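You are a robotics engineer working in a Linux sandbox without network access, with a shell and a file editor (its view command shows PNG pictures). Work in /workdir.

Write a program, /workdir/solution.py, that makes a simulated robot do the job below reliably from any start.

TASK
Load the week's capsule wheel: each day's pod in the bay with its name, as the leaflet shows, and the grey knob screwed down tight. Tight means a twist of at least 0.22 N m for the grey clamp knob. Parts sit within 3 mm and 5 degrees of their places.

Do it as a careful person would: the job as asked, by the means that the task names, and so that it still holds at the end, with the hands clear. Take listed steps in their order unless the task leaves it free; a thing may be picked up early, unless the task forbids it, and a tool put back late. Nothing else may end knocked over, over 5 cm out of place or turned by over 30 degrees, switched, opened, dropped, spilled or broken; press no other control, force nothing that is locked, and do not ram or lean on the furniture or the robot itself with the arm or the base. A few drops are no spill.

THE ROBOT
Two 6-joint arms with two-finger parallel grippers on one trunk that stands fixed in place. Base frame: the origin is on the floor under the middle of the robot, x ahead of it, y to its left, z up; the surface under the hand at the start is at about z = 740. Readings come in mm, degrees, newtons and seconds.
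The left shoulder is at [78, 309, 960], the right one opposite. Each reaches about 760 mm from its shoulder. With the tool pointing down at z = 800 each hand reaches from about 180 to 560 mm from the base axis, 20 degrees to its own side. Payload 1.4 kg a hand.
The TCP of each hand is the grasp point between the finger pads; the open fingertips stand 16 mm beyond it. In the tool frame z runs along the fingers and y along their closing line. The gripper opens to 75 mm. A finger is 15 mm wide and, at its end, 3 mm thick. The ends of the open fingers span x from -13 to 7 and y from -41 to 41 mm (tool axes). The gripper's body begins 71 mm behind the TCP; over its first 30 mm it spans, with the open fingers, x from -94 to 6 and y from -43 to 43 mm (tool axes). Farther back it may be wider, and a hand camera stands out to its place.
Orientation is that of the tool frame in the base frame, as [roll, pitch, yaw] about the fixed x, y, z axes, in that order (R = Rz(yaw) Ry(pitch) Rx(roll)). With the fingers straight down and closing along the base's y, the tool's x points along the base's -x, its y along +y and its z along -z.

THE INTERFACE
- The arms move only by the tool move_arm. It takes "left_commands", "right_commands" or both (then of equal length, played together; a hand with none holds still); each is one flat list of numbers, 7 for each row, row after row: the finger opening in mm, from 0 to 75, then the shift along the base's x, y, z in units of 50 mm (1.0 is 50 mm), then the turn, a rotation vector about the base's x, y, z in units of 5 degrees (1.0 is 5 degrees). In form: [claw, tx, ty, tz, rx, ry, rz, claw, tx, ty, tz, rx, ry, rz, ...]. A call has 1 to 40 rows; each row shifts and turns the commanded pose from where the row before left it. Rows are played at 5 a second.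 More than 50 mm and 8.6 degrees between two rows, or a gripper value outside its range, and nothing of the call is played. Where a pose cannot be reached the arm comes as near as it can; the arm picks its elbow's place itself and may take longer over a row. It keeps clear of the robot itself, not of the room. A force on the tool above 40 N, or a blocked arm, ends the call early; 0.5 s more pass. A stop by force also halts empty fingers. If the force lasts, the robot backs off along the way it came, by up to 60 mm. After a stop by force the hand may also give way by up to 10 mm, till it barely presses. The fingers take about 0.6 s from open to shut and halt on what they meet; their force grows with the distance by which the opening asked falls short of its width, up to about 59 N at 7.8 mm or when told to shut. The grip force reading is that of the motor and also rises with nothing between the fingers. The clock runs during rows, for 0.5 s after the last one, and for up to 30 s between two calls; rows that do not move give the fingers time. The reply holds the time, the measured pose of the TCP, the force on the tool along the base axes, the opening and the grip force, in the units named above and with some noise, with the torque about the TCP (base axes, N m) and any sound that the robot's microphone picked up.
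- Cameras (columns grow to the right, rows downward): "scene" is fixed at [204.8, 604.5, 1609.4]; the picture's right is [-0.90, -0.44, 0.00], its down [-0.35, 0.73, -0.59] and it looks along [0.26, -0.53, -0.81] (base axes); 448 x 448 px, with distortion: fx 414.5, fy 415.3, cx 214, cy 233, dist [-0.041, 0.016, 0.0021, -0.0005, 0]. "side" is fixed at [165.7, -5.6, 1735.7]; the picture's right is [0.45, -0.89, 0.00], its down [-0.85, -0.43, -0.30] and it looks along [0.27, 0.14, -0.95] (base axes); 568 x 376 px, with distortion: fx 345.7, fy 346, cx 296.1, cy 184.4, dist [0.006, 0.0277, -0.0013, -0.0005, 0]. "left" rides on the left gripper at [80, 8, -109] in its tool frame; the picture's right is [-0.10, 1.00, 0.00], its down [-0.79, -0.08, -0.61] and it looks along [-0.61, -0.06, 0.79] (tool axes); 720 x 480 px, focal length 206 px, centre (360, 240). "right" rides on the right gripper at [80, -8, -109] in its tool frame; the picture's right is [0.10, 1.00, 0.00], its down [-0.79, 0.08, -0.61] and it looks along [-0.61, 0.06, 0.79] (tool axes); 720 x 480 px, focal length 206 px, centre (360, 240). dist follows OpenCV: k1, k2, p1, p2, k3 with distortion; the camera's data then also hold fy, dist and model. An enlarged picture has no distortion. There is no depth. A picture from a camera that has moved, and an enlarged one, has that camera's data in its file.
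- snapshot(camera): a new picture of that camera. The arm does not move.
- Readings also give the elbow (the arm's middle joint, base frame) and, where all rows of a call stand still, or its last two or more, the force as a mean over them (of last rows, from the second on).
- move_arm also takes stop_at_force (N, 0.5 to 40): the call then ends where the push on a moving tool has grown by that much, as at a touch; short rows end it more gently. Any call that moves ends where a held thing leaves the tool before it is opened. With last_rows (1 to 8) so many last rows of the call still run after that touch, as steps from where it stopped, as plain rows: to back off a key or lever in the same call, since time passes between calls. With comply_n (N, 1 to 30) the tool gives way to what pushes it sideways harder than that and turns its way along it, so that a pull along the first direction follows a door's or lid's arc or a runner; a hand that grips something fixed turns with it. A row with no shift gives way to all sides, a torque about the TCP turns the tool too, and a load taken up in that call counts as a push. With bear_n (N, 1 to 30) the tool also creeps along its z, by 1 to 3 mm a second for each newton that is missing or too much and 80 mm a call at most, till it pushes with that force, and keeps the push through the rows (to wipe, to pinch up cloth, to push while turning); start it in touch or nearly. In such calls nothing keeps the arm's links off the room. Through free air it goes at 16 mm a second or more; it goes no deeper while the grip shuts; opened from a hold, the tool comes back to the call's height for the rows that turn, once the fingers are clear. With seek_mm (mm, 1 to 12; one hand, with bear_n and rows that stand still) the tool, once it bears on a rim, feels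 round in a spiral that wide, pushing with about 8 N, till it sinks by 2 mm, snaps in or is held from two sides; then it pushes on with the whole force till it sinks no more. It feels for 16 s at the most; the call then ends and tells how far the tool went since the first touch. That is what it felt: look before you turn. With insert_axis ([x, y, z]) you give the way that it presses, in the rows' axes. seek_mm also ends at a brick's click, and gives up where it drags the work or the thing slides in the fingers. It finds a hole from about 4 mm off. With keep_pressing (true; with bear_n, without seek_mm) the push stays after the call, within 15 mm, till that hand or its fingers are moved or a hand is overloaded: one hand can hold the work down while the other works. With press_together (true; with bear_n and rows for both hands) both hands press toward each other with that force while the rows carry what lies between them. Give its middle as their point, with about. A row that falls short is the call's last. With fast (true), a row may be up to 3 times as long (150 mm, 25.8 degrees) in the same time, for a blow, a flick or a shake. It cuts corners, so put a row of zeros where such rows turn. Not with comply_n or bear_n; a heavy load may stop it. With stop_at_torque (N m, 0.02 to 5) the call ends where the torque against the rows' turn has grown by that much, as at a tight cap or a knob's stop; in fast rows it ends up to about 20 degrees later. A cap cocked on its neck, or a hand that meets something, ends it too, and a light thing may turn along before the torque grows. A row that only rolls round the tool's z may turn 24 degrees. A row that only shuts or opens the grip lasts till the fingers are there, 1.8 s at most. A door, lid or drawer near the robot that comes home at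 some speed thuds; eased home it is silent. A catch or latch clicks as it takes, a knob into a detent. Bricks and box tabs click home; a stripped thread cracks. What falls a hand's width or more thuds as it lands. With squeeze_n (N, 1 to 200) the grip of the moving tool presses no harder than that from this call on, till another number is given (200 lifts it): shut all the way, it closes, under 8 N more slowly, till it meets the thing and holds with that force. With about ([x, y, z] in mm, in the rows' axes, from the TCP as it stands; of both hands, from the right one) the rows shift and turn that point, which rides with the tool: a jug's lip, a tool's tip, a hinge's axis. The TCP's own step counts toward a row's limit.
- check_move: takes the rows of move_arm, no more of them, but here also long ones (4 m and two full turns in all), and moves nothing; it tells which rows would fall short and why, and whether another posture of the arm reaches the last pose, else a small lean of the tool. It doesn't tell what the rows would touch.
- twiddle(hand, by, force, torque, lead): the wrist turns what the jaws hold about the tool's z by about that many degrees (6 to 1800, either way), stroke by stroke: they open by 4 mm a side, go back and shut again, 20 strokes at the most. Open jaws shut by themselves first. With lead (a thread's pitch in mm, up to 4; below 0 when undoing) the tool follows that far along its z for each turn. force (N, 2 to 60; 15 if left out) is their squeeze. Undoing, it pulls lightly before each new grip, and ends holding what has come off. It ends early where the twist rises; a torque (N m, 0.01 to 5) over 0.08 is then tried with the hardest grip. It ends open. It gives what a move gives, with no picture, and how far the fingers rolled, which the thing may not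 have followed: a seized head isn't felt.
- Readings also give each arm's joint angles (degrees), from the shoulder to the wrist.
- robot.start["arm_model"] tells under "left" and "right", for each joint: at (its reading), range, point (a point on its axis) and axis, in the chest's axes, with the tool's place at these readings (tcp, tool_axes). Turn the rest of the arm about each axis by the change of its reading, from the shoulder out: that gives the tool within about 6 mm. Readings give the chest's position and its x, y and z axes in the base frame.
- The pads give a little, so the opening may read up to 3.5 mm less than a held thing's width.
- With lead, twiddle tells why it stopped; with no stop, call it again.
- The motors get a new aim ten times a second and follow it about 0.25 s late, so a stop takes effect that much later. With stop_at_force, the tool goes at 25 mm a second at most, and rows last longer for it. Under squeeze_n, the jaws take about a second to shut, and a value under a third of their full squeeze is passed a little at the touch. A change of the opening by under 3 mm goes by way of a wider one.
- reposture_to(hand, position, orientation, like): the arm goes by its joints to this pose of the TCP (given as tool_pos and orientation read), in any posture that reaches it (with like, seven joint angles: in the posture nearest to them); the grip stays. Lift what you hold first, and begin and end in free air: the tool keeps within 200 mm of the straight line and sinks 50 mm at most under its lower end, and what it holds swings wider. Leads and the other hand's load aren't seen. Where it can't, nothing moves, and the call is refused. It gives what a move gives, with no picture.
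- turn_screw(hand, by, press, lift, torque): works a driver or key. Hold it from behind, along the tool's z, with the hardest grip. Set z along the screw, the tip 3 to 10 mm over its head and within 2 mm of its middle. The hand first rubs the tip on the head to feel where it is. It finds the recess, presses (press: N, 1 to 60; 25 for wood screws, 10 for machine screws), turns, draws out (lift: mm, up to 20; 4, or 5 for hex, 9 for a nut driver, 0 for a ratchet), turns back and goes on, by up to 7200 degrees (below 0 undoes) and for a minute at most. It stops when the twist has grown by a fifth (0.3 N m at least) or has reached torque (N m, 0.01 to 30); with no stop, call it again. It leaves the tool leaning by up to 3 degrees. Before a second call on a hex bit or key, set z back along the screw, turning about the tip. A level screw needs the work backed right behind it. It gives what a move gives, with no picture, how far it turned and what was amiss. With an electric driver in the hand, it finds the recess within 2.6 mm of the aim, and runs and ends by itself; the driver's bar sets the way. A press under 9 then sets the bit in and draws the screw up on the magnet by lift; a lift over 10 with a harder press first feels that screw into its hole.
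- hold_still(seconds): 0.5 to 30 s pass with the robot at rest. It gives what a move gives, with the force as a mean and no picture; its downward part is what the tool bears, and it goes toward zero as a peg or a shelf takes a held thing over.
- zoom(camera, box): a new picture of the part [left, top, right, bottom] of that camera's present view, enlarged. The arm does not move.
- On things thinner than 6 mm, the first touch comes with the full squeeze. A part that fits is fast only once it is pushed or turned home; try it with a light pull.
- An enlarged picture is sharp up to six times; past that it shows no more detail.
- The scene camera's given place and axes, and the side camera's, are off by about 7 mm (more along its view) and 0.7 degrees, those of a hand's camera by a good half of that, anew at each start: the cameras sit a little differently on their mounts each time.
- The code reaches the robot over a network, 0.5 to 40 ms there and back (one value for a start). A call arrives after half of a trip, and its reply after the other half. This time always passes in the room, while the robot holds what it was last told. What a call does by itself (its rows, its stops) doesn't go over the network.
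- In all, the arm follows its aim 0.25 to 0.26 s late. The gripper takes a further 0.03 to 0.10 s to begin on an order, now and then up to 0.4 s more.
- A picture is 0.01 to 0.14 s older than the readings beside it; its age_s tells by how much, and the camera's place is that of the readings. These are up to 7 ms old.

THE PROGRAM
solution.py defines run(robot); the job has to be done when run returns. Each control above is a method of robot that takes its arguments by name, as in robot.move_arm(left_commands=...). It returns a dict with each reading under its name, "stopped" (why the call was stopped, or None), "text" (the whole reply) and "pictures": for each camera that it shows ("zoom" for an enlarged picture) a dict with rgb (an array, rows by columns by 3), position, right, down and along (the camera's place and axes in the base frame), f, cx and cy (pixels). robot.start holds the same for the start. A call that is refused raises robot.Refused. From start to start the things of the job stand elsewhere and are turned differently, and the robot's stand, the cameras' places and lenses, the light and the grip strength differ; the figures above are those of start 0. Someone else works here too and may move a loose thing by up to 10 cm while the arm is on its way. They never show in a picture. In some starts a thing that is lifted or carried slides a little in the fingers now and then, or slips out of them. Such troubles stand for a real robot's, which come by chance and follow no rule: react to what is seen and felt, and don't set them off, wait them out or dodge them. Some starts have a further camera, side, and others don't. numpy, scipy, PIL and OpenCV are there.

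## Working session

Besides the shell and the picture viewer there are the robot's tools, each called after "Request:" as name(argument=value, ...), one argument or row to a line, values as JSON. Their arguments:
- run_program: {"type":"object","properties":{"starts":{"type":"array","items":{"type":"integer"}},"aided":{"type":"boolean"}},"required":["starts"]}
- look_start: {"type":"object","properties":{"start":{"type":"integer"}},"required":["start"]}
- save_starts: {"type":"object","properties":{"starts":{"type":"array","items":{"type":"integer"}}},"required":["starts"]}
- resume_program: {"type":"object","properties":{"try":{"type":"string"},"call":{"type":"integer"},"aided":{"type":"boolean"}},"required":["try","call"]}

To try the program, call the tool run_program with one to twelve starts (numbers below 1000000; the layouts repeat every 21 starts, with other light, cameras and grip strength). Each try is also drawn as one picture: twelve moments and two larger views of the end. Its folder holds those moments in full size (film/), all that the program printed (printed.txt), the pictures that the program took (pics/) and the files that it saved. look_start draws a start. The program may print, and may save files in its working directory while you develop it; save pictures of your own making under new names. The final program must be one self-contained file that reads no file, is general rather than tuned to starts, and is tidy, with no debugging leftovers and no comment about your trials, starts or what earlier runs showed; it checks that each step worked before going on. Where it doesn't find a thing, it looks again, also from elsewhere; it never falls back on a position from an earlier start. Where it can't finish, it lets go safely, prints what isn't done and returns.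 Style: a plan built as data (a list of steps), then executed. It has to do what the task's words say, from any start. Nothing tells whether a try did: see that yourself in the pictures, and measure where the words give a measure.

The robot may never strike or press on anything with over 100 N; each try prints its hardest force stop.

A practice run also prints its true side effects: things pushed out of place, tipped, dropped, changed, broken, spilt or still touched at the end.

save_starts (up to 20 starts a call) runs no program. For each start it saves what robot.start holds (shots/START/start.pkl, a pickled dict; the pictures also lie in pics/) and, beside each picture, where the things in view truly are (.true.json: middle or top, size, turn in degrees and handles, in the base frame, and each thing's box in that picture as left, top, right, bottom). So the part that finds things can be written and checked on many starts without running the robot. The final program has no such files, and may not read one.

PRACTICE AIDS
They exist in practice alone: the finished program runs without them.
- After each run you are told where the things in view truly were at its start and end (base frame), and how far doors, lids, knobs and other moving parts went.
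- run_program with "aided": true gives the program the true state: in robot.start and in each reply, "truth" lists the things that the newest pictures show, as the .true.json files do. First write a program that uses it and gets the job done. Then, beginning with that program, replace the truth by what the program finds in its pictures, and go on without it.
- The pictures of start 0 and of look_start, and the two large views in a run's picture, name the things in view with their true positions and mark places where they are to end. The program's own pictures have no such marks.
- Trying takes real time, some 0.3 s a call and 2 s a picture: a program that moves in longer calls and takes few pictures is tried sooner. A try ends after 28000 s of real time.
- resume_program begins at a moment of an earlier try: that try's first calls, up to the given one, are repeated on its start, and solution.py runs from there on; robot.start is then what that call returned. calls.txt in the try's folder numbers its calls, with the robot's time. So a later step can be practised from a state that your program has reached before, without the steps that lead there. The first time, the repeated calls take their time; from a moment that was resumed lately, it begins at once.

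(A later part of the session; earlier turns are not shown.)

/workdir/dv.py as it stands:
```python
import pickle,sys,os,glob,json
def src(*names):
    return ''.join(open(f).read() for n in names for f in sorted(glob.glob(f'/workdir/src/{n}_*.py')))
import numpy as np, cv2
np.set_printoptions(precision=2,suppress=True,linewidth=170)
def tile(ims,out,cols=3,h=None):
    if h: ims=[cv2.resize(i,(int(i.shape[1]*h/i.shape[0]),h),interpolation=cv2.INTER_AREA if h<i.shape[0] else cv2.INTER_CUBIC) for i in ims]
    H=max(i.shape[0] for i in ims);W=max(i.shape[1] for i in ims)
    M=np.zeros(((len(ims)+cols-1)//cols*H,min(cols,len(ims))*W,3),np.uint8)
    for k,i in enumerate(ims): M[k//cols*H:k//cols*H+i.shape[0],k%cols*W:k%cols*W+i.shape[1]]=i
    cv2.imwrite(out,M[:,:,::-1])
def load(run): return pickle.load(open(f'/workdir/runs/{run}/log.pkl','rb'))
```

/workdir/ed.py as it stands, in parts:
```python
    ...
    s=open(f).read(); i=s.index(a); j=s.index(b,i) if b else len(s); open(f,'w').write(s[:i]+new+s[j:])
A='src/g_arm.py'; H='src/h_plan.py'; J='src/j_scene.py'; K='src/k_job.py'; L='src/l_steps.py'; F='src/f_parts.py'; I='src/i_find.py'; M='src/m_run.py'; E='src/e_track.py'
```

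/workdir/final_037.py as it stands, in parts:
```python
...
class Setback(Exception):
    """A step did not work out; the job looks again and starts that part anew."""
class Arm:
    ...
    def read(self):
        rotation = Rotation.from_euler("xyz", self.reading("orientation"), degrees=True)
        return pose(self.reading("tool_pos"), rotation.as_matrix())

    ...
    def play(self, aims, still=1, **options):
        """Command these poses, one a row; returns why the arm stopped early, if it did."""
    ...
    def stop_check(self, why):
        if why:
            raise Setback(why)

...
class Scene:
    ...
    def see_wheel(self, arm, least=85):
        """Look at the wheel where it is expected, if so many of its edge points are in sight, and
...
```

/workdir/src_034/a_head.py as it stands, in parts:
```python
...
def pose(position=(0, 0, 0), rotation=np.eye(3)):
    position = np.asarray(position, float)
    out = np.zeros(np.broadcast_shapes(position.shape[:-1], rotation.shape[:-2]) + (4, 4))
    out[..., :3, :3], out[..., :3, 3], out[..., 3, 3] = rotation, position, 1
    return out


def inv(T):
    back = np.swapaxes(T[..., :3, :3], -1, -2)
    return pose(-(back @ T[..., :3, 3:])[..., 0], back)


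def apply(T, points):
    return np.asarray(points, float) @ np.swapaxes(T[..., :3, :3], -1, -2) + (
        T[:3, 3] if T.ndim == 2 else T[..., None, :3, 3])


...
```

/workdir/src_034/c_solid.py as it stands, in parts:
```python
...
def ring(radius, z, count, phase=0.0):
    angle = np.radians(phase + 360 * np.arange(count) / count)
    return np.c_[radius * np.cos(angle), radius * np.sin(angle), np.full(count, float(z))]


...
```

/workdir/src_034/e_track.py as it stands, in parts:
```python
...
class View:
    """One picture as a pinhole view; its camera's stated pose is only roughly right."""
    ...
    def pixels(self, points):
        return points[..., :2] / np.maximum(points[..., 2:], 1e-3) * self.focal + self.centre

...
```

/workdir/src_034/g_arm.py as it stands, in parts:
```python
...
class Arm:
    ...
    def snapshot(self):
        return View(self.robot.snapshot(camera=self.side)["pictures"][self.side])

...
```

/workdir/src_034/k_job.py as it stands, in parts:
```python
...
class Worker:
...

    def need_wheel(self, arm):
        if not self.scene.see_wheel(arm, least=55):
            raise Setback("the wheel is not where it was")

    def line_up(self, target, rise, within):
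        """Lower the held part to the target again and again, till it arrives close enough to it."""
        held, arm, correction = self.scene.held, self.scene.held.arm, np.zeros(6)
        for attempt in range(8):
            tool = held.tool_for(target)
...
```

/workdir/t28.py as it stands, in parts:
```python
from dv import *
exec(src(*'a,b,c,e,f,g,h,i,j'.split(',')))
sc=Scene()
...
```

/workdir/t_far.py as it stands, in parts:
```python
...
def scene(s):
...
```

```bash
cd /workdir; sed -n 36,56p runs/037_start3002/calls.txt | tr '\n' ';'; echo; ls runs/037_start3002/pics | grep -E "^0(5[0-9]|6[01])_" | tr '\n' ' '; python - <<'EOF'
from dv import *
exec(src(*'a,b,c,e,f'.split(',')))
ims=[]
for n in (53,56,96):
    p=f'runs/037_start3002/pics/{n:03d}_zoom'
    d=json.load(open(p+'.json')); print(n,d); d['rgb']=cv2.imread(p+'.png')[:,:,::-1]; v=View(d)
    im=np.ascontiguousarray(d['rgb'])
    for u in v.pixels(apply(inv(v.stated)@pose((500,110,752)),ring(100,14,80))): cv2.circle(im,tuple(int(np.clip(x,-999,9999)) for x in u),3,(0,255,255),-1)
    cv2.putText(im,str(n),(5,30),0,1,(255,0,255),2); ims.append(im)
tile(ims,'v/b.png',cols=3,h=400)
EOF
```

```text
36 48.7 s move_arm;37 51.5 s move_arm;38 51.5 s zoom;39 51.6 s zoom;40 53.0 s move_arm;41 55.1 s move_arm;42 55.1 s zoom;43 56.6 s move_arm;44 58.1 s move_arm;45 58.1 s zoom;46 62.6 s move_arm;47 62.6 s zoom;48 63.9 s move_arm;49 69.7 s move_arm;50 69.7 s zoom;51 69.8 s zoom;52 71.5 s move_arm;53 72.4 s move_arm;54 74.3 s move_arm;55 76.0 s move_arm;56 79.2 s move_arm;
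053_zoom.json 053_zoom.png 056_zoom.json 056_zoom.png 060_zoom.json 060_zoom.png 061_zoom.json 061_zoom.png 53 {'position': [307.3, -220.5, 883.7], 'right': [0.0716, 0.9974, 0.0105], 'down': [0.4901, -0.0444, 0.8705], 'along': [0.8687, -0.0573, -0.4921], 'f': 722.8, 'cx': 344.9, 'cy': 350.3, 'age_s': 0.077}
56 {'position': [449.9, -2.2, 911.7], 'right': [-0.9944, -0.0691, -0.0803], 'down': [-0.1034, 0.4669, 0.8783], 'along': [-0.0232, 0.8817, -0.4713], 'f': 420.1, 'cx': 503.8, 'cy': 489.1, 'age_s': 0.097}
96 {'position': [438.5, 33.2, 941.7], 'right': [-0.9903, 0.1319, 0.0451], 'down': [0.134, 0.8115, 0.5687], 'along': [0.0385, 0.5692, -0.8213], 'f': 377.8, 'cx': 476.9, 'cy': 383.4, 'age_s': 0.071}
```

View /workdir/v/b.png

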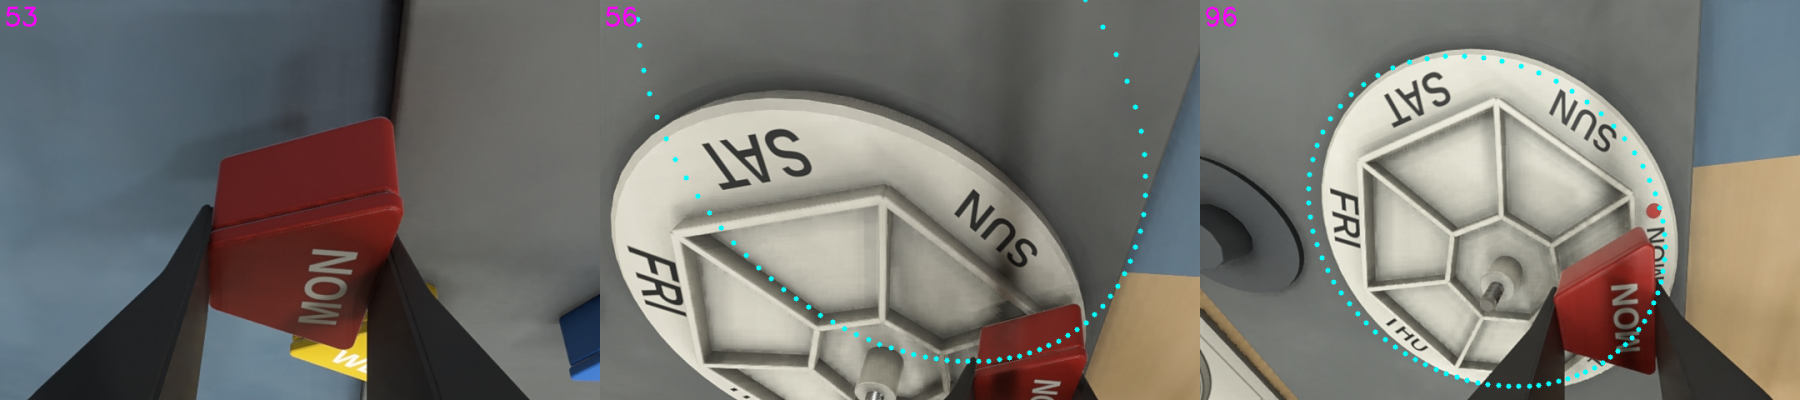

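```bash
cd /workdir; cat > solution.py <<'EOF'
def run(robot):
    def show(r):
        print(r["clock"], r["right_tool_pos"], r["right_orientation"], r["right_joint angles"], r["right_contact_force"], r["stopped"])
    show(robot.start)
    print(robot.start["text"][:600])
    print([j["range"] for j in robot.start["arm_model"]["right"]["joints"]] if "arm_model" in robot.start and "joints" in robot.start["arm_model"]["right"] else "")
    robot.snapshot(camera="right")
    for _ in range(3):
        show(robot.hold_still(seconds=0.5))
        robot.snapshot(camera="right")
EOF
```

```text
(no output)
```

Request:
resume_program(
  try="037_start3002",
  call=46,
  aided=false,
)

```text
start 3002: the program ran to its end; ended at 66 s after 7 calls; force stops 0; side effects: ww monday is still touched; picture: runs/039_start3002/film.png
truly, at the start (base frame, mm): red monday pod middle [431.0, -231.0, 754.0], turned 172.0 degrees; orange tuesday pod middle [357.0, 273.0, 758.0], turned 56.0 degrees; yellow wednesday pod middle [519.0, -203.0, 766.0], turned 53.0 degrees; green thursday pod middle [361.0, 411.0, 754.0], turned -35.0 degrees; blue friday pod middle [519.0, -97.0, 766.0], turned 87.0 degrees; purple saturday pod middle [618.0, 383.0, 766.0], turned 120.0 degrees; pink sunday pod middle [368.0, -79.0, 760.0], turned 119.0 degrees; grey clamp knob middle [662.0, 73.0, 763.0], turned 12.0 degrees; pod wheel middle [500.0, 110.0, 780.0], turned -90.0 degrees; dark work board middle [550.0, 110.0, 749.0], turned -90.0 degrees; divider middle [515.0, -500.0, 774.0], turned 0.0 degrees; slotted block middle [515.0, -500.0, 750.0], turned 0.0 degrees
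truly, at the end (base frame, mm): red monday pod middle [445.0, 103.0, 816.0], turned -90.0 degrees; orange tuesday pod middle [357.0, 273.0, 758.0], turned 56.0 degrees; yellow wednesday pod middle [519.0, -203.0, 766.0], turned 53.0 degrees; green thursday pod middle [361.0, 411.0, 754.0], turned -35.0 degrees; blue friday pod middle [519.0, -97.0, 766.0], turned 87.0 degrees; purple saturday pod middle [618.0, 383.0, 766.0], turned 120.0 degrees; pink sunday pod middle [368.0, -79.0, 760.0], turned 119.0 degrees; grey clamp knob middle [662.0, 73.0, 763.0], turned 12.0 degrees; pod wheel middle [500.0, 110.0, 780.0], turned -90.0 degrees; dark work board middle [550.0, 110.0, 749.0], turned -90.0 degrees; leaflet middle [832.0, 109.0, 873.0], turned -89.0 degrees
62.6 [447.7, 116.5, 845.1] [-177.5, 24.4, -90.1] [45.6, 70.4, 0.0, 25.2, 64.7, 75.1, -41.2] [-7.5, -7.8, -2.0] None
clock: 62.6
left_tool_pos: [270.0, 448.4, 1020.2]
left_orientation: [179.5, 16.8, 178.9]
left_contact_force: [0.1, -1.8, -1.0]
left_mean force: [-0.79, -1.05, -0.9]
left_moment: [0.05, -0.01, 0.03]
left_grip_width: 9.4
left_finger_force: 0.1
left_joint angles: [-35.8, -7.6, 0.0, 101.8, 72.0, 80.4, -35.7]
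left_elbow: [46.0, 290.8, 1222.8]
right_tool_pos: [447.7, 116.5, 845.1]
right_orientation: [-177.5, 24.4, -90.1]
right_contact_force: [-7.5, -7.8, -2.0]
right_mean force: [-5.08, -5.64, -0.42]
right_moment: [0.06, -0.12, -0.01]
right_grip_width: 38.9
right_finger_force: 52.1
right_joint angles

63.7 [448.1, 116.5, 846.4] [-177.4, 24.5, -90.0] [45.6, 70.4, 0.0, 24.9, 64.9, 75.1, -41.2] [-6.6, -7.3, -1.3] None
64.7 [448.1, 116.6, 846.6] [-177.4, 24.5, -90.0] [45.6, 70.4, 0.0, 24.8, 64.9, 75.1, -41.2] [-6.6, -6.8, -1.5] None
65.7 [448.2, 116.7, 846.6] [-177.4, 24.5, -90.0] [45.6, 70.4, 0.0, 24.8, 64.9, 75.1, -41.2] [-6.9, -6.8, -1.5] None
```

```bash
cd /workdir; cp final_037.py solution.py; md5sum solution.py; cat src/b_kin.py
```

```text
b2eb77c285e874becaf68881e9c346e2  solution.py
# ---------------------------------------------------------------- the arm's kinematics

class Linkage:
    """Joints: heading, shoulder, elbow, wrist pitch, wrist swing and roll."""

    def __init__(self, model, chest):
        point, at = np.array(model["point"]), np.array(model["at"])
        axis, tool_axes = np.array(model["axis"]), np.array(model["tool_axes"])
        self.base = np.r_[point[0, :2], point[1, 2]] + chest
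        self.offset = norm(point[1, :2] - point[0, :2])
        self.upper, self.fore = norm(point[3] - point[1]), norm(point[4] - point[3])
        bend = np.arccos((point[3] - point[1]) @ (point[4] - point[3]) / self.upper / self.fore)
        self.crank = at[3] - np.degrees(bend)
        wrist = point[5] + axis[5] * ((point[6] - point[5]) @ axis[5])
        self.neck = norm(wrist - point[4])
        self.tool = tool_axes @ (np.array(model["tcp"]) - wrist)
        limits = np.array(model["range"])[[0, 1, 3, 4, 5, 6]]
        limits[0] = -110, 110
        limits[4] -= limits[4].mean()
        self.limits = limits

    def frames(self, q):
        """The shoulder, elbow, wrist pitch and wrist centre points, and the tool's pose."""
        q = np.asarray(q, float)
        heading = turn(2, q[..., 0])
        pitch = q[..., 1] + q[..., 2] + q[..., 3]
        points = [self.base + self.offset * heading[..., 0]]
        for length, angle in ((self.upper, q[..., 1]), (self.fore, q[..., 1] + q[..., 2] - self.crank),
                              (self.neck, pitch)):
            points.append(points[-1] + length * (heading @ turn(1, angle))[..., 2])
        rotation = heading @ turn(1, pitch) @ turn(0, q[..., 4]) @ turn(2, q[..., 5])
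        return points, pose(points[-1] + rotation @ self.tool, rotation)

    def forward(self, q):
        return self.frames(q)[1]

    def levers(self, q, point):
        """The lever about each joint, in units of 100 mm, of a weight at this point of the hand."""
        heights = apply(self.forward(q + np.r_[np.zeros((1, 6)), np.eye(6)]), [point])[:, 0, 2]
        return np.degrees(heights[0] - heights[1:]) / 100

    def inverse(self, T, zero=0.0, least_bend=0.0):
        """Joint angles for tool poses, and the room that is left: in degrees to the joints' limits,
        or in mm to a nearly straight arm."""
        wrist = T[..., :3, 3] - T[..., :3, :3] @ self.tool - self.base
        heading = np.degrees(np.arctan2(wrist[..., 1], wrist[..., 0]))
        M = turn(2, -heading) @ T[..., :3, :3]
        pitch = np.arctan2(M[..., 0, 2], M[..., 2, 2]) % (2 * np.pi)
        swing = -np.arcsin(np.clip(M[..., 1, 2], -1, 1))
        roll = np.arctan2(M[..., 1, 0], M[..., 1, 1])
        out = norm(wrist[..., :2]) - self.offset - self.neck * np.sin(pitch)
        up = wrist[..., 2] - self.neck * np.cos(pitch)
        span = np.hypot(out, up)
        cosine = (span ** 2 - self.upper ** 2 - self.fore ** 2) / (2 * self.upper * self.fore)
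        bend = np.arccos(np.clip(cosine, -1, np.cos(np.radians(least_bend))))
        shoulder = np.arctan2(out, up) - np.arctan2(self.fore * np.sin(bend),
                                                    self.upper + self.fore * np.cos(bend))
        elbow = bend + np.radians(self.crank)
        q = np.degrees(np.stack([np.radians(heading), shoulder, elbow, pitch - shoulder - elbow,
                                 swing, roll], -1)) - zero
        room = np.minimum(q - self.limits[:, 0], self.limits[:, 1] - q).min(-1)
        return q, np.minimum(room, self.upper + self.fore - span - 2)
```

```bash
cd /workdir; ls runs/039_start3002/pics | tail -8; python - <<'EOF'
from dv import *
exec(src(*'a,b,c,e,f'.split(',')))
ims=[]
ps=[sorted(glob.glob('runs/039_start3002/pics/*_right.png'))[-1][:-4],'runs/037_start3002/pics/056_zoom']
for p in ps:
    d=json.load(open(p+'.json')); print(p,d); d['rgb']=cv2.imread(p+'.png')[:,:,::-1]; v=View(d)
    im=np.ascontiguousarray(d['rgb']); print(im.shape)
    for u in v.pixels(apply(inv(v.stated)@pose((500,110,752)),ring(100,14,80))): cv2.circle(im,tuple(int(np.clip(x,-999,9999)) for x in u),2,(0,255,255),-1)
    if 'right' in p: cv2.rectangle(im,(113,0),(466,235),(255,0,255),1)
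    ims.append(im)
tile(ims,'v/b.png',cols=2)
EOF
```

```text
057_right.json
057_right.png
059_right.json
059_right.png
061_right.json
061_right.png
063_right.json
063_right.png
runs/039_start3002/pics/063_right {'position': [450.5, -1.7, 913.0], 'right': [-0.9941, -0.0691, -0.0832], 'down': [-0.1059, 0.464, 0.8794], 'along': [-0.0221, 0.8831, -0.4687], 'f': 206.1, 'cx': 360.0, 'cy': 240.0, 'age_s': 0.064}
(480, 720, 3)
runs/037_start3002/pics/056_zoom {'position': [449.9, -2.2, 911.7], 'right': [-0.9944, -0.0691, -0.0803], 'down': [-0.1034, 0.4669, 0.8783], 'along': [-0.0232, 0.8817, -0.4713], 'f': 420.1, 'cx': 503.8, 'cy': 489.1, 'age_s': 0.097}
(480, 720, 3)
```

View /workdir/v/b.png

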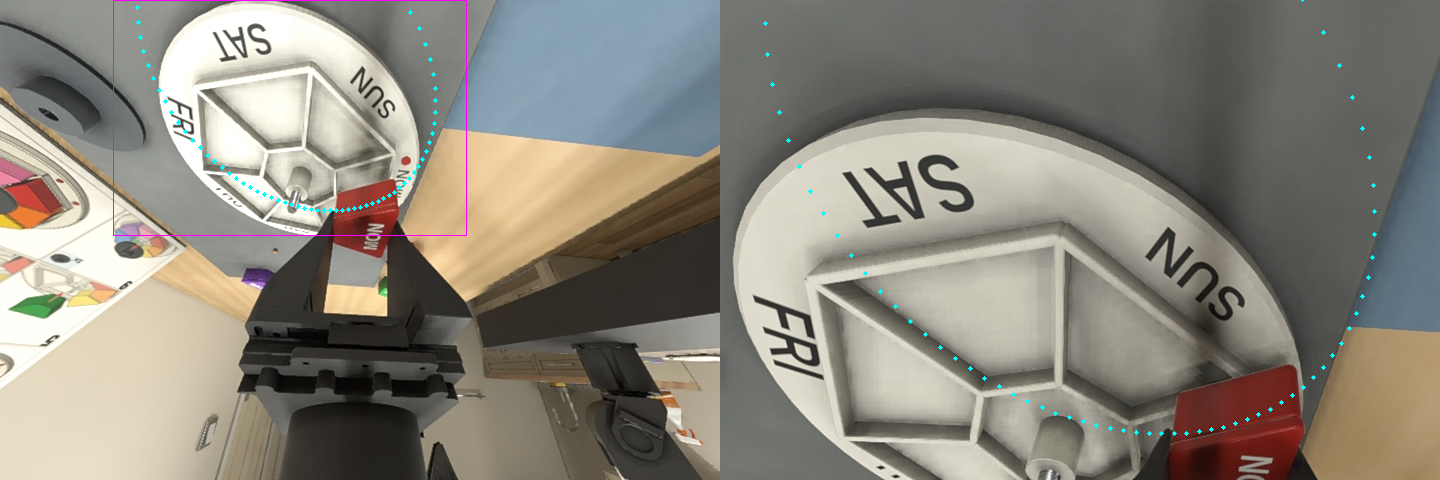

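```bash
cd /workdir; ls runs/039_start3002/pics | tr '\n' ' '; python - <<'EOF'
from dv import *
ims=[]
for p in sorted(glob.glob('runs/039_start3002/pics/*_right.png'))[-5:]:
    d=json.load(open(p[:-4]+'.json')); print(p,d['position'],d['along'],d.get('age_s'))
    im=cv2.imread(p)[:,:,::-1].copy(); cv2.putText(im,p.split('/')[-1],(5,470),0,1,(255,0,255),2); ims.append(im)
ims.append(cv2.imread('runs/037_start3002/pics/056_zoom.png')[:,:,::-1])
tile(ims,'v/b.png',cols=3,h=360)
EOF
```

```text
057_right.json 057_right.png 059_right.json 059_right.png 061_right.json 061_right.png 063_right.json 063_right.png runs/039_start3002/pics/057_right.png [450.2, -1.9, 911.6] [-0.023, 0.882, -0.4707] 0.087
runs/039_start3002/pics/059_right.png [450.4, -1.8, 912.9] [-0.0223, 0.8828, -0.4692] 0.086
runs/039_start3002/pics/061_right.png [450.5, -1.7, 913.0] [-0.0222, 0.883, -0.4688] 0.075
runs/039_start3002/pics/063_right.png [450.5, -1.7, 913.0] [-0.0221, 0.8831, -0.4687] 0.064
```

View /workdir/v/b.png

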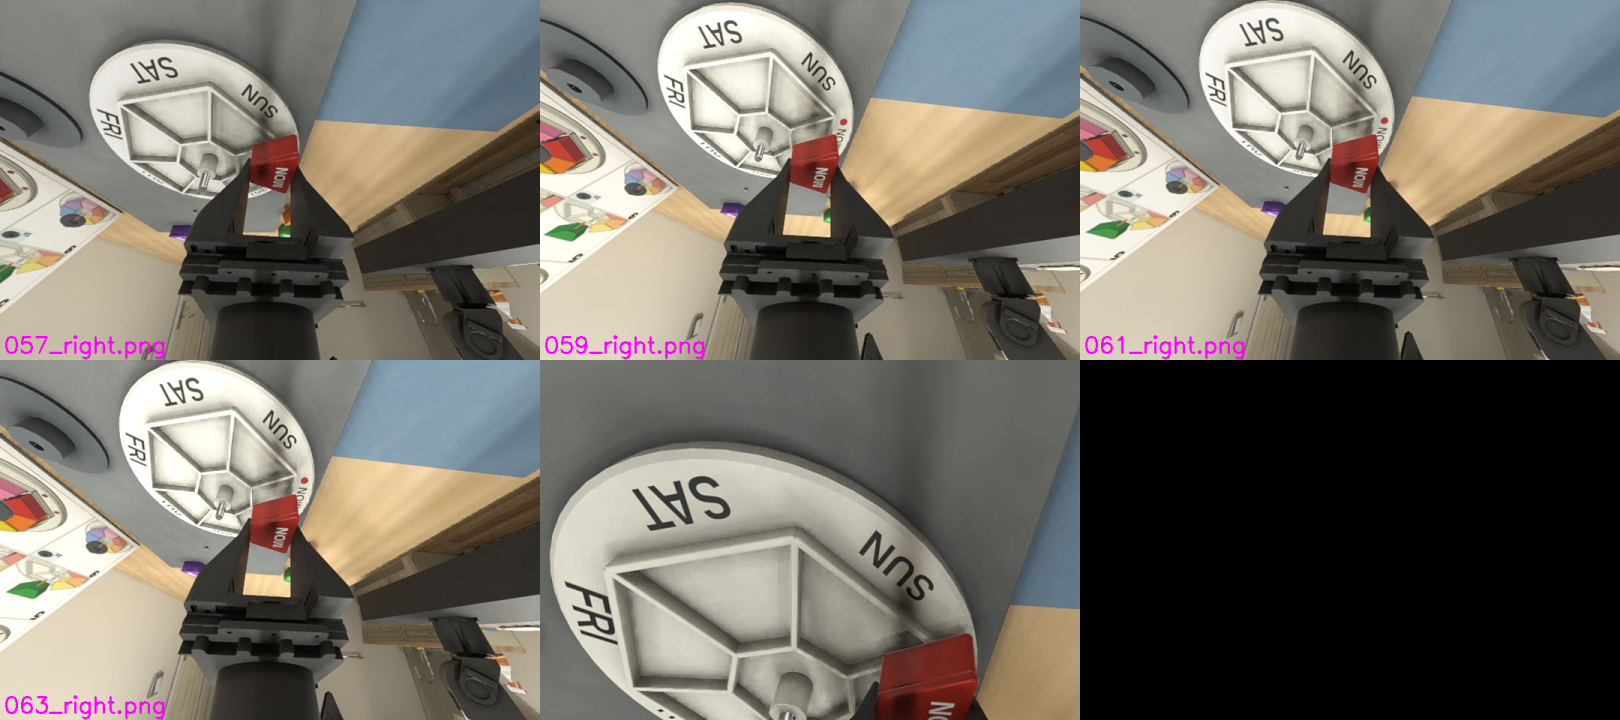

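```bash
cd /workdir; cp -r src src_037; python - <<'EOF'
p='src/k_job.py'; s=open(p).read()
a='''    def need_wheel(self, arm):
        if not self.scene.see_wheel(arm, least=55):
            raise Setback("the wheel is not where it was")
'''
b='''    def need_wheel(self, arm):
        """See the wheel, if need be at a second look after a short rest."""
        for _ in range(2):
            if self.scene.see_wheel(arm, least=55):
                return
            arm.stop_check(arm.play([], still=3))
        raise Setback("the wheel is not where it was")
'''
assert s.count(a)==1; open(p,'w').write(s.replace(a,b))
EOF
python mk.py a,b,c,e,f,g,h,i,j,k,l,m; cp solution.py final_040.py; diff final_037.py solution.py; python -c "import solution"; grep -nE "open\(|pickle|truth|imwrite" solution.py; md5sum solution.py
```

```text
1509,1510c1509,1514
<         if not self.scene.see_wheel(arm, least=55):
<             raise Setback("the wheel is not where it was")
---
>         """See the wheel, if need be at a second look after a short rest."""
>         for _ in range(2):
>             if self.scene.see_wheel(arm, least=55):
>                 return
>             arm.stop_check(arm.play([], still=3))
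>         raise Setback("the wheel is not where it was")
9a85d21e6ac1922cb2f4a204fd2eb80c  solution.py
```

Request:
run_program(
  starts=[3013,3014,3015,3016,3017,3018,3019,3020,3021,3022,3023,3024],
  aided=false,
)

```text
start 3013: the program ran to its end; ended at 879 s after 641 calls; force stops 0; side effects: none; picture: runs/040_start3013/film.png
truly, at the start (base frame, mm): red monday pod middle [475.0, 11.0, 766.0], turned 104.0 degrees; orange tuesday pod middle [499.0, 362.0, 766.0], turned -128.0 degrees; yellow wednesday pod middle [559.0, -135.0, 754.0], turned 7.0 degrees; green thursday pod middle [640.0, 477.0, 766.0], turned 107.0 degrees; blue friday pod middle [381.0, -127.0, 759.0], turned 106.0 degrees; purple saturday pod middle [348.0, 399.0, 754.0], turned 164.0 degrees; pink sunday pod middle [371.0, -6.0, 762.0], turned -166.0 degrees; grey clamp knob middle [618.0, 374.0, 763.0], turned 171.0 degrees; divider middle [515.0, -400.0, 774.0], turned 0.0 degrees; slotted block middle [515.0, -400.0, 750.0], turned 0.0 degrees; pod wheel middle [500.0, 210.0, 780.0], turned -90.0 degrees
truly, at the end (base frame, mm): red monday pod middle [450.0, 209.0, 780.0], turned -90.0 degrees; orange tuesday pod middle [469.0, 250.0, 780.0], turned -141.0 degrees; yellow wednesday pod middle [513.0, 261.0, 780.0], turned 167.0 degrees; green thursday pod middle [548.0, 233.0, 780.0], turned 116.0 degrees; blue friday pod middle [548.0, 188.0, 780.0], turned 64.0 degrees; purple saturday pod middle [513.0, 159.0, 780.0], turned 13.0 degrees; pink sunday pod middle [469.0, 169.0, 780.0], turned -38.0 degrees; grey clamp knob middle [501.0, 210.0, 805.0], turned 153.0 degrees; cloth tray middle [275.0, -625.0, 762.0], turned -90.0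 degrees; divider middle [515.0, -400.0, 774.0], turned 0.0 degrees; slotted block middle [515.0, -400.0, 750.0], turned 0.0 degrees; pod wheel middle [501.0, 210.0, 780.0], turned -90.0 degrees; red tea towel middle [581.0, -579.0, 757.0], its own corners [[527.0, -568.0, 741.0], [480.0, -617.0, 745.0], [721.0, -555.0, 741.0], [694.0, -449.0, 741.0]], 28% lying open
Setback in 'put the Wednesday pod in its bay': the Wednesday pod is not where it was
The wheel is loaded and the knob is tight.

start 3014: the program ran to its end; ended at 828 s after 640 calls; force stops 0; side effects: none; picture: runs/040_start3014/film.png
truly, at the start (base frame, mm): red monday pod middle [345.0, -172.0, 754.0], turned 43.0 degrees; orange tuesday pod middle [511.0, 222.0, 766.0], turned -91.0 degrees; yellow wednesday pod middle [546.0, -175.0, 766.0], turned 55.0 degrees; green thursday pod middle [619.0, 364.0, 766.0], turned -9.0 degrees; blue friday pod middle [357.0, -89.0, 754.0], turned -84.0 degrees; purple saturday pod middle [438.0, 273.0, 766.0], turned 95.0 degrees; pink sunday pod middle [509.0, -85.0, 766.0], turned -2.0 degrees; grey clamp knob middle [645.0, 233.0, 763.0], turned 142.0 degrees; green t-shirt middle [321.0, 800.0, 770.0], its own corners (two of the hem, then the upper outer ends) [[221.0, 816.0, 746.0], [365.0, 882.0, 753.0], [363.0, 854.0, 745.0], [241.0, 758.0, 745.0]], the middle of its top edge [356.0, 781.0, 754.0], 22% lying open; pod wheel middle [500.0, 60.0, 780.0], turned -90.0 degrees
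truly, at the end (base frame, mm): red monday pod middle [448.0, 61.0, 780.0], turned -90.0 degrees; orange tuesday pod middle [467.0, 101.0, 780.0], turned -141.0 degrees; yellow wednesday pod middle [511.0, 112.0, 780.0], turned 167.0 degrees; green thursday pod middle [547.0, 83.0, 780.0], turned 116.0 degrees; blue friday pod middle [547.0, 38.0, 780.0], turned 64.0 degrees; purple saturday pod middle [512.0, 10.0, 780.0], turned 13.0 degrees; pink sunday pod middle [468.0, 20.0, 780.0], turned -38.0 degrees; grey clamp knob middle [500.0, 60.0, 805.0], turned 124.0 degrees; divider middle [515.0, -550.0, 774.0], turned 0.0 degrees; slotted block middle [515.0, -550.0, 750.0], turned 0.0 degrees; cloth tray middle [275.0, -775.0, 762.0], turned -90.0 degrees; green t-shirt middle [321.0, 800.0, 770.0], its own corners (two of the hem, then the upper outer ends) [[221.0, 816.0, 746.0], [365.0, 882.0, 753.0], [363.0, 854.0, 745.0], [241.0, 758.0, 745.0]], the middle of its top edge [356.0, 781.0, 754.0], 22% lying open
The wheel is loaded and the knob is tight.

start 3015: the program ran to its end; ended at 936 s after 734 calls; force stops 0; side effects: none; picture: runs/040_start3015/film.png
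truly, at the start (base frame, mm): red monday pod middle [351.0, -114.0, 754.0], turned 46.0 degrees; orange tuesday pod middle [363.0, 362.0, 754.0], turned -63.0 degrees; yellow wednesday pod middle [433.0, -253.0, 766.0], turned 104.0 degrees; green thursday pod middle [452.0, 395.0, 760.0], turned 31.0 degrees; blue friday pod middle [645.0, -153.0, 766.0], turned -47.0 degrees; purple saturday pod middle [544.0, 410.0, 754.0], turned 155.0 degrees; pink sunday pod middle [350.0, -199.0, 754.0], turned 14.0 degrees; grey clamp knob middle [642.0, 265.0, 763.0], turned 124.0 degrees; divider middle [515.0, -550.0, 774.0], turned 0.0 degrees; green t-shirt middle [321.0, 800.0, 770.0], its own corners (two of the hem, then the upper outer ends) [[221.0, 816.0, 746.0], [365.0, 882.0, 753.0], [363.0, 854.0, 745.0], [241.0, 758.0, 745.0]], the middle of its top edge [356.0, 781.0, 754.0], 22% lying open
truly, at the end (base frame, mm): red monday pod middle [450.0, 57.0, 780.0], turned -90.0 degrees; orange tuesday pod middle [470.0, 98.0, 780.0], turned -141.0 degrees; yellow wednesday pod middle [514.0, 108.0, 780.0], turned 167.0 degrees; green thursday pod middle [548.0, 80.0, 780.0], turned 116.0 degrees; blue friday pod middle [548.0, 34.0, 780.0], turned 64.0 degrees; purple saturday pod middle [513.0, 6.0, 780.0], turned 13.0 degrees; pink sunday pod middle [469.0, 16.0, 780.0], turned -39.0 degrees; grey clamp knob middle [502.0, 57.0, 805.0], turned 109.0 degrees; divider middle [515.0, -550.0, 774.0], turned 0.0 degrees; slotted block middle [515.0, -550.0, 750.0], turned 0.0 degrees; green t-shirt middle [321.0, 800.0, 770.0], its own corners (two of the hem, then the upper outer ends) [[221.0, 816.0, 746.0], [365.0, 882.0, 753.0], [363.0, 854.0, 745.0],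 [241.0, 758.0, 745.0]], the middle of its top edge [356.0, 781.0, 754.0], 22% lying open; cloth tray middle [275.0, -775.0, 762.0], turned -90.0 degrees
Setback in 'put the Wednesday pod in its bay': the Wednesday pod is not where it was
Setback in 'set the knob on the stud': the clamp knob has slipped
Setback in 'set the knob on the stud': the clamp knob is not where it was
Setback in 'set the knob on the stud': the clamp knob is not where it was
The wheel is loaded and the knob is tight.

start 3016: the program ran to its end; ended at 832 s after 594 calls; force stops 0; side effects: none; picture: runs/040_start3016/film.png
truly, at the start (base frame, mm): red monday pod middle [352.0, -67.0, 754.0], turned -26.0 degrees; orange tuesday pod middle [615.0, 278.0, 766.0], turned -84.0 degrees; yellow wednesday pod middle [581.0, -234.0, 754.0], turned 169.0 degrees; green thursday pod middle [406.0, 284.0, 766.0], turned -123.0 degrees; blue friday pod middle [664.0, 88.0, 766.0], turned -42.0 degrees; purple saturday pod middle [450.0, 442.0, 762.0], turned 125.0 degrees; pink sunday pod middle [394.0, -160.0, 766.0], turned -91.0 degrees; grey clamp knob middle [637.0, 391.0, 763.0], turned 169.0 degrees
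truly, at the end (base frame, mm): red monday pod middle [449.0, 111.0, 780.0], turned -90.0 degrees; orange tuesday pod middle [469.0, 151.0, 780.0], turned -142.0 degrees; yellow wednesday pod middle [513.0, 160.0, 780.0], turned 167.0 degrees; green thursday pod middle [547.0, 132.0, 780.0], turned 115.0 degrees; blue friday pod middle [546.0, 87.0, 780.0], turned 64.0 degrees; purple saturday pod middle [511.0, 59.0, 780.0], turned 13.0 degrees; pink sunday pod middle [467.0, 70.0, 780.0], turned -38.0 degrees; grey clamp knob middle [500.0, 110.0, 805.0], turned 135.0 degrees; divider middle [515.0, -500.0, 774.0], turned 0.0 degrees; slotted block middle [515.0, -500.0, 750.0], turned 0.0 degrees; cloth tray middle [275.0, -725.0, 762.0], turned -90.0 degrees
The wheel is loaded and the knob is tight.

start 3017: the program ran to its end; ended at 863 s after 652 calls; force stops 0; side effects: none; picture: runs/040_start3017/film.png
truly, at the start (base frame, mm): red monday pod middle [466.0, -348.0, 754.0], turned -37.0 degrees; orange tuesday pod middle [358.0, 234.0, 754.0], turned -140.0 degrees; yellow wednesday pod middle [367.0, -247.0, 760.0], turned -46.0 degrees; green thursday pod middle [459.0, 199.0, 766.0], turned -29.0 degrees; blue friday pod middle [642.0, -124.0, 766.0], turned 3.0 degrees; purple saturday pod middle [524.0, 369.0, 754.0], turned -85.0 degrees; pink sunday pod middle [351.0, -59.0, 754.0], turned -4.0 degrees; grey clamp knob middle [570.0, 250.0, 763.0], turned 0.0 degrees; pod wheel middle [500.0, 10.0, 780.0], turned -90.0 degrees; dark work board middle [550.0, 10.0, 749.0], turned -90.0 degrees; green t-shirt middle [321.0, 750.0, 770.0], its own corners (two of the hem, then the upper outer ends) [[221.0,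 766.0, 746.0], [365.0, 832.0, 753.0], [363.0, 804.0, 745.0], [241.0, 708.0, 745.0]], the middle of its top edge [356.0, 731.0, 754.0], 22% lying open; divider middle [515.0, -600.0, 774.0], turned 0.0 degrees; slotted block middle [515.0, -600.0, 750.0], turned 0.0 degrees
truly, at the end (base frame, mm): red monday pod middle [449.0, 10.0, 780.0], turned -90.0 degrees; orange tuesday pod middle [468.0, 51.0, 780.0], turned -142.0 degrees; yellow wednesday pod middle [512.0, 61.0, 780.0], turned 167.0 degrees; green thursday pod middle [547.0, 31.0, 780.0], turned 116.0 degrees; blue friday pod middle [546.0, -13.0, 780.0], turned 64.0 degrees; purple saturday pod middle [511.0, -42.0, 780.0], turned 13.0 degrees; pink sunday pod middle [467.0, -31.0, 780.0], turned -39.0 degrees; grey clamp knob middle [500.0, 10.0, 805.0], turned -44.0 degrees; divider middle [515.0, -600.0, 774.0], turned 0.0 degrees; slotted block middle [515.0, -600.0, 750.0], turned 0.0 degrees; green t-shirt middle [321.0, 750.0, 770.0], its own corners (two of the hem, then the upper outer ends) [[221.0, 766.0, 746.0], [365.0, 832.0, 753.0], [363.0, 804.0, 745.0], [241.0, 708.0, 745.0]], the middle of its top edge [356.0, 731.0, 754.0], 22% lying open; cloth tray middle [275.0, -825.0, 762.0], turned -90.0 degrees
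The wheel is loaded and the knob is tight.

start 3018: the program ran to its end; ended at 975 s after 700 calls; force stops 0; side effects: none; picture: runs/040_start3018/film.png
truly, at the start (base frame, mm): red monday pod middle [399.0, -60.0, 766.0], turned 26.0 degrees; orange tuesday pod middle [363.0, 410.0, 759.0], turned 138.0 degrees; yellow wednesday pod middle [489.0, -246.0, 754.0], turned 92.0 degrees; green thursday pod middle [357.0, 264.0, 754.0], turned -11.0 degrees; blue friday pod middle [661.0, 23.0, 766.0], turned 137.0 degrees; purple saturday pod middle [663.0, 245.0, 766.0], turned 169.0 degrees; pink sunday pod middle [567.0, -150.0, 766.0], turned 130.0 degrees; grey clamp knob middle [532.0, 323.0, 763.0], turned 123.0 degrees; pod wheel middle [500.0, 110.0, 780.0], turned -90.0 degrees
truly, at the end (base frame, mm): red monday pod middle [446.0, 114.0, 780.0], turned -90.0 degrees; orange tuesday pod middle [465.0, 154.0, 780.0], turned -141.0 degrees; yellow wednesday pod middle [510.0, 164.0, 780.0], turned 167.0 degrees; green thursday pod middle [544.0, 136.0, 780.0], turned 116.0 degrees; blue friday pod middle [544.0, 91.0, 780.0], turned 64.0 degrees; purple saturday pod middle [509.0, 63.0, 780.0], turned 13.0 degrees; pink sunday pod middle [465.0, 73.0, 780.0], turned -39.0 degrees; grey clamp knob middle [498.0, 114.0, 805.0], turned 108.0 degrees; divider middle [515.0, -500.0, 774.0], turned 0.0 degrees; slotted block middle [515.0, -500.0, 750.0], turned 0.0 degrees; cloth tray middle [275.0, -725.0, 762.0], turned -90.0 degrees
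Setback in 'put the Wednesday pod in its bay': the Wednesday pod is not where it was
Setback in 'set the knob on the stud': stopped in row 5 (left hand): the held thing left the tool; the commanded pose is now the measured one
The wheel is loaded and the knob is tight.

start 3019: the program ran to its end; ended at 881 s after 618 calls; force stops 0; side effects: none; picture: runs/040_start3019/film.png
truly, at the start (base frame, mm): red monday pod middle [365.0, -75.0, 754.0], turned -28.0 degrees; orange tuesday pod middle [510.0, 464.0, 754.0], turned -50.0 degrees; yellow wednesday pod middle [639.0, -116.0, 766.0], turned 54.0 degrees; green thursday pod middle [357.0, 402.0, 754.0], turned 118.0 degrees; blue friday pod middle [359.0, -161.0, 754.0], turned -74.0 degrees; purple saturday pod middle [348.0, 181.0, 754.0], turned 141.0 degrees; pink sunday pod middle [506.0, -240.0, 758.0], turned -127.0 degrees; grey clamp knob middle [644.0, 274.0, 763.0], turned 21.0 degrees; divider middle [515.0, -500.0, 774.0], turned 0.0 degrees; slotted block middle [515.0, -500.0, 750.0], turned 0.0 degrees; pod wheel middle [500.0, 110.0, 780.0], turned -90.0 degrees; dark work board middle [550.0, 110.0, 749.0], turned -90.0 degrees
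truly, at the end (base frame, mm): red monday pod middle [440.0, 107.0, 780.0], turned -89.0 degrees; orange tuesday pod middle [460.0, 149.0, 780.0], turned -140.0 degrees; yellow wednesday pod middle [503.0, 159.0, 780.0], turned 169.0 degrees; green thursday pod middle [538.0, 133.0, 780.0], turned 117.0 degrees; blue friday pod middle [539.0, 88.0, 780.0], turned 66.0 degrees; purple saturday pod middle [506.0, 58.0, 780.0], turned 14.0 degrees; pink sunday pod middle [462.0, 68.0, 780.0], turned -37.0 degrees; grey clamp knob middle [493.0, 109.0, 805.0], turned 5.0 degrees; divider middle [515.0, -500.0, 774.0], turned 0.0 degrees; slotted block middle [515.0, -500.0, 750.0], turned 0.0 degrees; cloth tray middle [275.0, -725.0, 762.0], turned -90.0 degrees
Setback in 'put the Friday pod in its bay': the Friday pod is not where it was
The wheel is loaded and the knob is tight.

start 3020: the program ran to its end; ended at 794 s after 574 calls; force stops 0; side effects: none; picture: runs/040_start3020/film.png
truly, at the start (base frame, mm): red monday pod middle [543.0, -26.0, 766.0], turned 159.0 degrees; orange tuesday pod middle [493.0, 446.0, 766.0], turned -71.0 degrees; yellow wednesday pod middle [403.0, -146.0, 754.0], turned -179.0 degrees; green thursday pod middle [397.0, 125.0, 754.0], turned 164.0 degrees; blue friday pod middle [660.0, -141.0, 766.0], turned -40.0 degrees; purple saturday pod middle [489.0, 330.0, 766.0], turned 135.0 degrees; pink sunday pod middle [418.0, -50.0, 754.0], turned -27.0 degrees; grey clamp knob middle [673.0, 371.0, 763.0], turned -36.0 degrees; pod wheel middle [550.0, 160.0, 780.0], turned -90.0 degrees; dark work board middle [600.0, 160.0, 749.0], turned -90.0 degrees
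truly, at the end (base frame, mm): red monday pod middle [498.0, 160.0, 780.0], turned -90.0 degrees; orange tuesday pod middle [517.0, 201.0, 780.0], turned -141.0 degrees; yellow wednesday pod middle [561.0, 212.0, 780.0], turned 167.0 degrees; green thursday pod middle [596.0, 183.0, 780.0], turned 116.0 degrees; blue friday pod middle [596.0, 138.0, 780.0], turned 64.0 degrees; purple saturday pod middle [561.0, 110.0, 780.0], turned 13.0 degrees; pink sunday pod middle [516.0, 120.0, 780.0], turned -39.0 degrees; grey clamp knob middle [550.0, 161.0, 805.0], turned -53.0 degrees; cloth tray middle [325.0, -675.0, 762.0], turned -90.0 degrees; divider middle [565.0, -450.0, 774.0], turned 0.0 degrees; slotted block middle [565.0, -450.0, 750.0], turned 0.0 degrees
The wheel is loaded and the knob is tight.

start 3021: the program ran to its end; ended at 879 s after 670 calls; force stops 0; side effects: none; picture: runs/040_start3021/film.png
truly, at the start (base frame, mm): red monday pod middle [486.0, -277.0, 754.0], turned 7.0 degrees; orange tuesday pod middle [477.0, 232.0, 766.0], turned -170.0 degrees; yellow wednesday pod middle [643.0, -157.0, 766.0], turned 169.0 degrees; green thursday pod middle [380.0, 227.0, 763.0], turned -123.0 degrees; blue friday pod middle [371.0, -141.0, 760.0], turned 123.0 degrees; purple saturday pod middle [563.0, 279.0, 766.0], turned 42.0 degrees; pink sunday pod middle [362.0, 13.0, 754.0], turned -99.0 degrees; grey clamp knob middle [657.0, 164.0, 763.0], turned -84.0 degrees; pod wheel middle [500.0, 60.0, 780.0], turned -90.0 degrees; dark work board middle [550.0, 60.0, 749.0], turned -90.0 degrees; green t-shirt middle [321.0, 800.0, 770.0], its own corners (two of the hem, then the upper outer ends) [[221.0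, 816.0, 746.0], [365.0, 882.0, 753.0], [363.0, 854.0, 745.0], [241.0, 758.0, 745.0]], the middle of its top edge [356.0, 781.0, 754.0], 22% lying open; divider middle [515.0, -550.0, 774.0], turned 0.0 degrees
truly, at the end (base frame, mm): red monday pod middle [449.0, 58.0, 780.0], turned -90.0 degrees; orange tuesday pod middle [468.0, 99.0, 780.0], turned -141.0 degrees; yellow wednesday pod middle [512.0, 109.0, 780.0], turned 168.0 degrees; green thursday pod middle [547.0, 82.0, 780.0], turned 117.0 degrees; blue friday pod middle [547.0, 36.0, 780.0], turned 65.0 degrees; purple saturday pod middle [512.0, 8.0, 780.0], turned 13.0 degrees; pink sunday pod middle [468.0, 18.0, 780.0], turned -38.0 degrees; grey clamp knob middle [500.0, 59.0, 805.0], turned -102.0 degrees; divider middle [515.0, -550.0, 774.0], turned 0.0 degrees; slotted block middle [515.0, -550.0, 750.0], turned 0.0 degrees; cloth tray middle [275.0, -775.0, 762.0], turned -90.0 degrees; green t-shirt middle [321.0, 800.0, 770.0], its own corners (two of the hem, then the upper outer ends) [[221.0, 816.0, 746.0], [365.0, 882.0, 753.0], [363.0, 854.0, 745.0], [241.0, 758.0, 745.0]], the middle of its top edge [356.0, 781.0, 754.0], 22% lying open
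The wheel is loaded and the knob is tight.

start 3022: the program ran to its end; ended at 1061 s after 741 calls; force stops 0; side effects: none; picture: runs/040_start3022/film.png
truly, at the start (base frame, mm): red monday pod middle [605.0, -235.0, 754.0], turned -173.0 degrees; orange tuesday pod middle [482.0, 362.0, 766.0], turned 168.0 degrees; yellow wednesday pod middle [424.0, -51.0, 766.0], turned -18.0 degrees; green thursday pod middle [392.0, 282.0, 766.0], turned -170.0 degrees; blue friday pod middle [435.0, -129.0, 766.0], turned -173.0 degrees; purple saturday pod middle [354.0, 383.0, 760.0], turned -90.0 degrees; pink sunday pod middle [662.0, 0.0, 766.0], turned 36.0 degrees; grey clamp knob middle [668.0, 237.0, 763.0], turned -85.0 degrees; divider middle [515.0, -500.0, 774.0], turned 0.0 degrees; slotted block middle [515.0, -500.0, 750.0], turned 0.0 degrees; pod wheel middle [500.0, 110.0, 780.0], turned -90.0 degrees
truly, at the end (base frame, mm): red monday pod middle [448.0, 111.0, 780.0], turned -90.0 degrees; orange tuesday pod middle [467.0, 151.0, 780.0], turned -141.0 degrees; yellow wednesday pod middle [511.0, 162.0, 780.0], turned 168.0 degrees; green thursday pod middle [546.0, 134.0, 780.0], turned 116.0 degrees; blue friday pod middle [546.0, 89.0, 780.0], turned 65.0 degrees; purple saturday pod middle [511.0, 60.0, 780.0], turned 13.0 degrees; pink sunday pod middle [467.0, 70.0, 780.0], turned -38.0 degrees; grey clamp knob middle [499.0, 111.0, 805.0], turned -100.0 degrees; divider middle [515.0, -500.0, 774.0], turned 0.0 degrees; slotted block middle [515.0, -500.0, 750.0], turned 0.0 degrees; cloth tray middle [275.0, -725.0, 762.0], turned -90.0 degrees
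The wheel is loaded and the knob is tight.

start 3023: the program ran to its end; ended at 1085 s after 799 calls; force stops 0; side effects: none; picture: runs/040_start3023/film.png
truly, at the start (base frame, mm): red monday pod middle [431.0, -231.0, 754.0], turned 172.0 degrees; orange tuesday pod middle [357.0, 273.0, 758.0], turned 56.0 degrees; yellow wednesday pod middle [519.0, -203.0, 766.0], turned 53.0 degrees; green thursday pod middle [361.0, 411.0, 754.0], turned -35.0 degrees; blue friday pod middle [519.0, -97.0, 766.0], turned 87.0 degrees; purple saturday pod middle [618.0, 383.0, 766.0], turned 120.0 degrees; pink sunday pod middle [368.0, -79.0, 760.0], turned 119.0 degrees; grey clamp knob middle [662.0, 73.0, 763.0], turned 12.0 degrees; divider middle [515.0, -500.0, 774.0], turned 0.0 degrees; slotted block middle [515.0, -500.0, 750.0], turned 0.0 degrees; pod wheel middle [500.0, 110.0, 780.0], turned -90.0 degrees
truly, at the end (base frame, mm): red monday pod middle [448.0, 113.0, 780.0], turned -90.0 degrees; orange tuesday pod middle [468.0, 153.0, 780.0], turned -141.0 degrees; yellow wednesday pod middle [512.0, 163.0, 780.0], turned 167.0 degrees; green thursday pod middle [546.0, 135.0, 780.0], turned 116.0 degrees; blue friday pod middle [546.0, 90.0, 780.0], turned 64.0 degrees; purple saturday pod middle [511.0, 62.0, 780.0], turned 13.0 degrees; pink sunday pod middle [467.0, 72.0, 780.0], turned -39.0 degrees; grey clamp knob middle [500.0, 113.0, 805.0], turned 85.0 degrees; divider middle [515.0, -500.0, 774.0], turned 0.0 degrees; slotted block middle [515.0, -500.0, 750.0], turned 0.0 degrees; cloth tray middle [275.0, -725.0, 762.0], turned -90.0 degrees; red tea towel middle [581.0, -679.0, 757.0], its own corners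 [[527.0, -668.0, 741.0], [480.0, -717.0, 745.0], [721.0, -655.0, 741.0], [694.0, -549.0, 741.0]], 28% lying open
Setback in 'put the Tuesday pod in its bay': stopped in row 14 (left hand): the held thing left the tool; the commanded pose is now the measured one
Setback in 'set the knob on the stud': stopped in row 12 (left hand): the held thing left the tool; the commanded pose is now the measured one
The wheel is loaded and the knob is tight.

start 3024: the program ran to its end; ended at 882 s after 665 calls; force stops 0; side effects: none; picture: runs/040_start3024/film.png
truly, at the start (base frame, mm): red monday pod middle [415.0, -161.0, 754.0], turned -62.0 degrees; orange tuesday pod middle [590.0, 406.0, 766.0], turned 178.0 degrees; yellow wednesday pod middle [518.0, -131.0, 766.0], turned 98.0 degrees; green thursday pod middle [505.0, 464.0, 754.0], turned -176.0 degrees; blue friday pod middle [685.0, -127.0, 766.0], turned -76.0 degrees; purple saturday pod middle [409.0, 274.0, 754.0], turned -16.0 degrees; pink sunday pod middle [412.0, -30.0, 758.0], turned -3.0 degrees; grey clamp knob middle [583.0, 328.0, 763.0], turned 0.0 degrees; pod wheel middle [550.0, 110.0, 780.0], turned -90.0 degrees; dark work board middle [600.0, 110.0, 749.0], turned -90.0 degrees; divider middle [565.0, -500.0, 774.0], turned 0.0 degrees; slotted block middle [565.0, -500.0, 750.0], turned 0.0 degrees
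truly, at the end (base frame, mm): red monday pod middle [500.0, 109.0, 780.0], turned -90.0 degrees; orange tuesday pod middle [520.0, 149.0, 780.0], turned -142.0 degrees; yellow wednesday pod middle [564.0, 159.0, 780.0], turned 167.0 degrees; green thursday pod middle [598.0, 130.0, 780.0], turned 115.0 degrees; blue friday pod middle [598.0, 86.0, 780.0], turned 64.0 degrees; purple saturday pod middle [563.0, 58.0, 780.0], turned 13.0 degrees; pink sunday pod middle [519.0, 68.0, 780.0], turned -39.0 degrees; grey clamp knob middle [552.0, 108.0, 805.0], turned -23.0 degrees; divider middle [565.0, -500.0, 774.0], turned 0.0 degrees; cloth tray middle [325.0, -725.0, 762.0], turned -90.0 degrees; slotted block middle [565.0, -500.0, 750.0], turned 0.0 degrees
Setback in 'put the Thursday pod in its bay': the wheel is not where it was
The wheel is loaded and the knob is tight.
```

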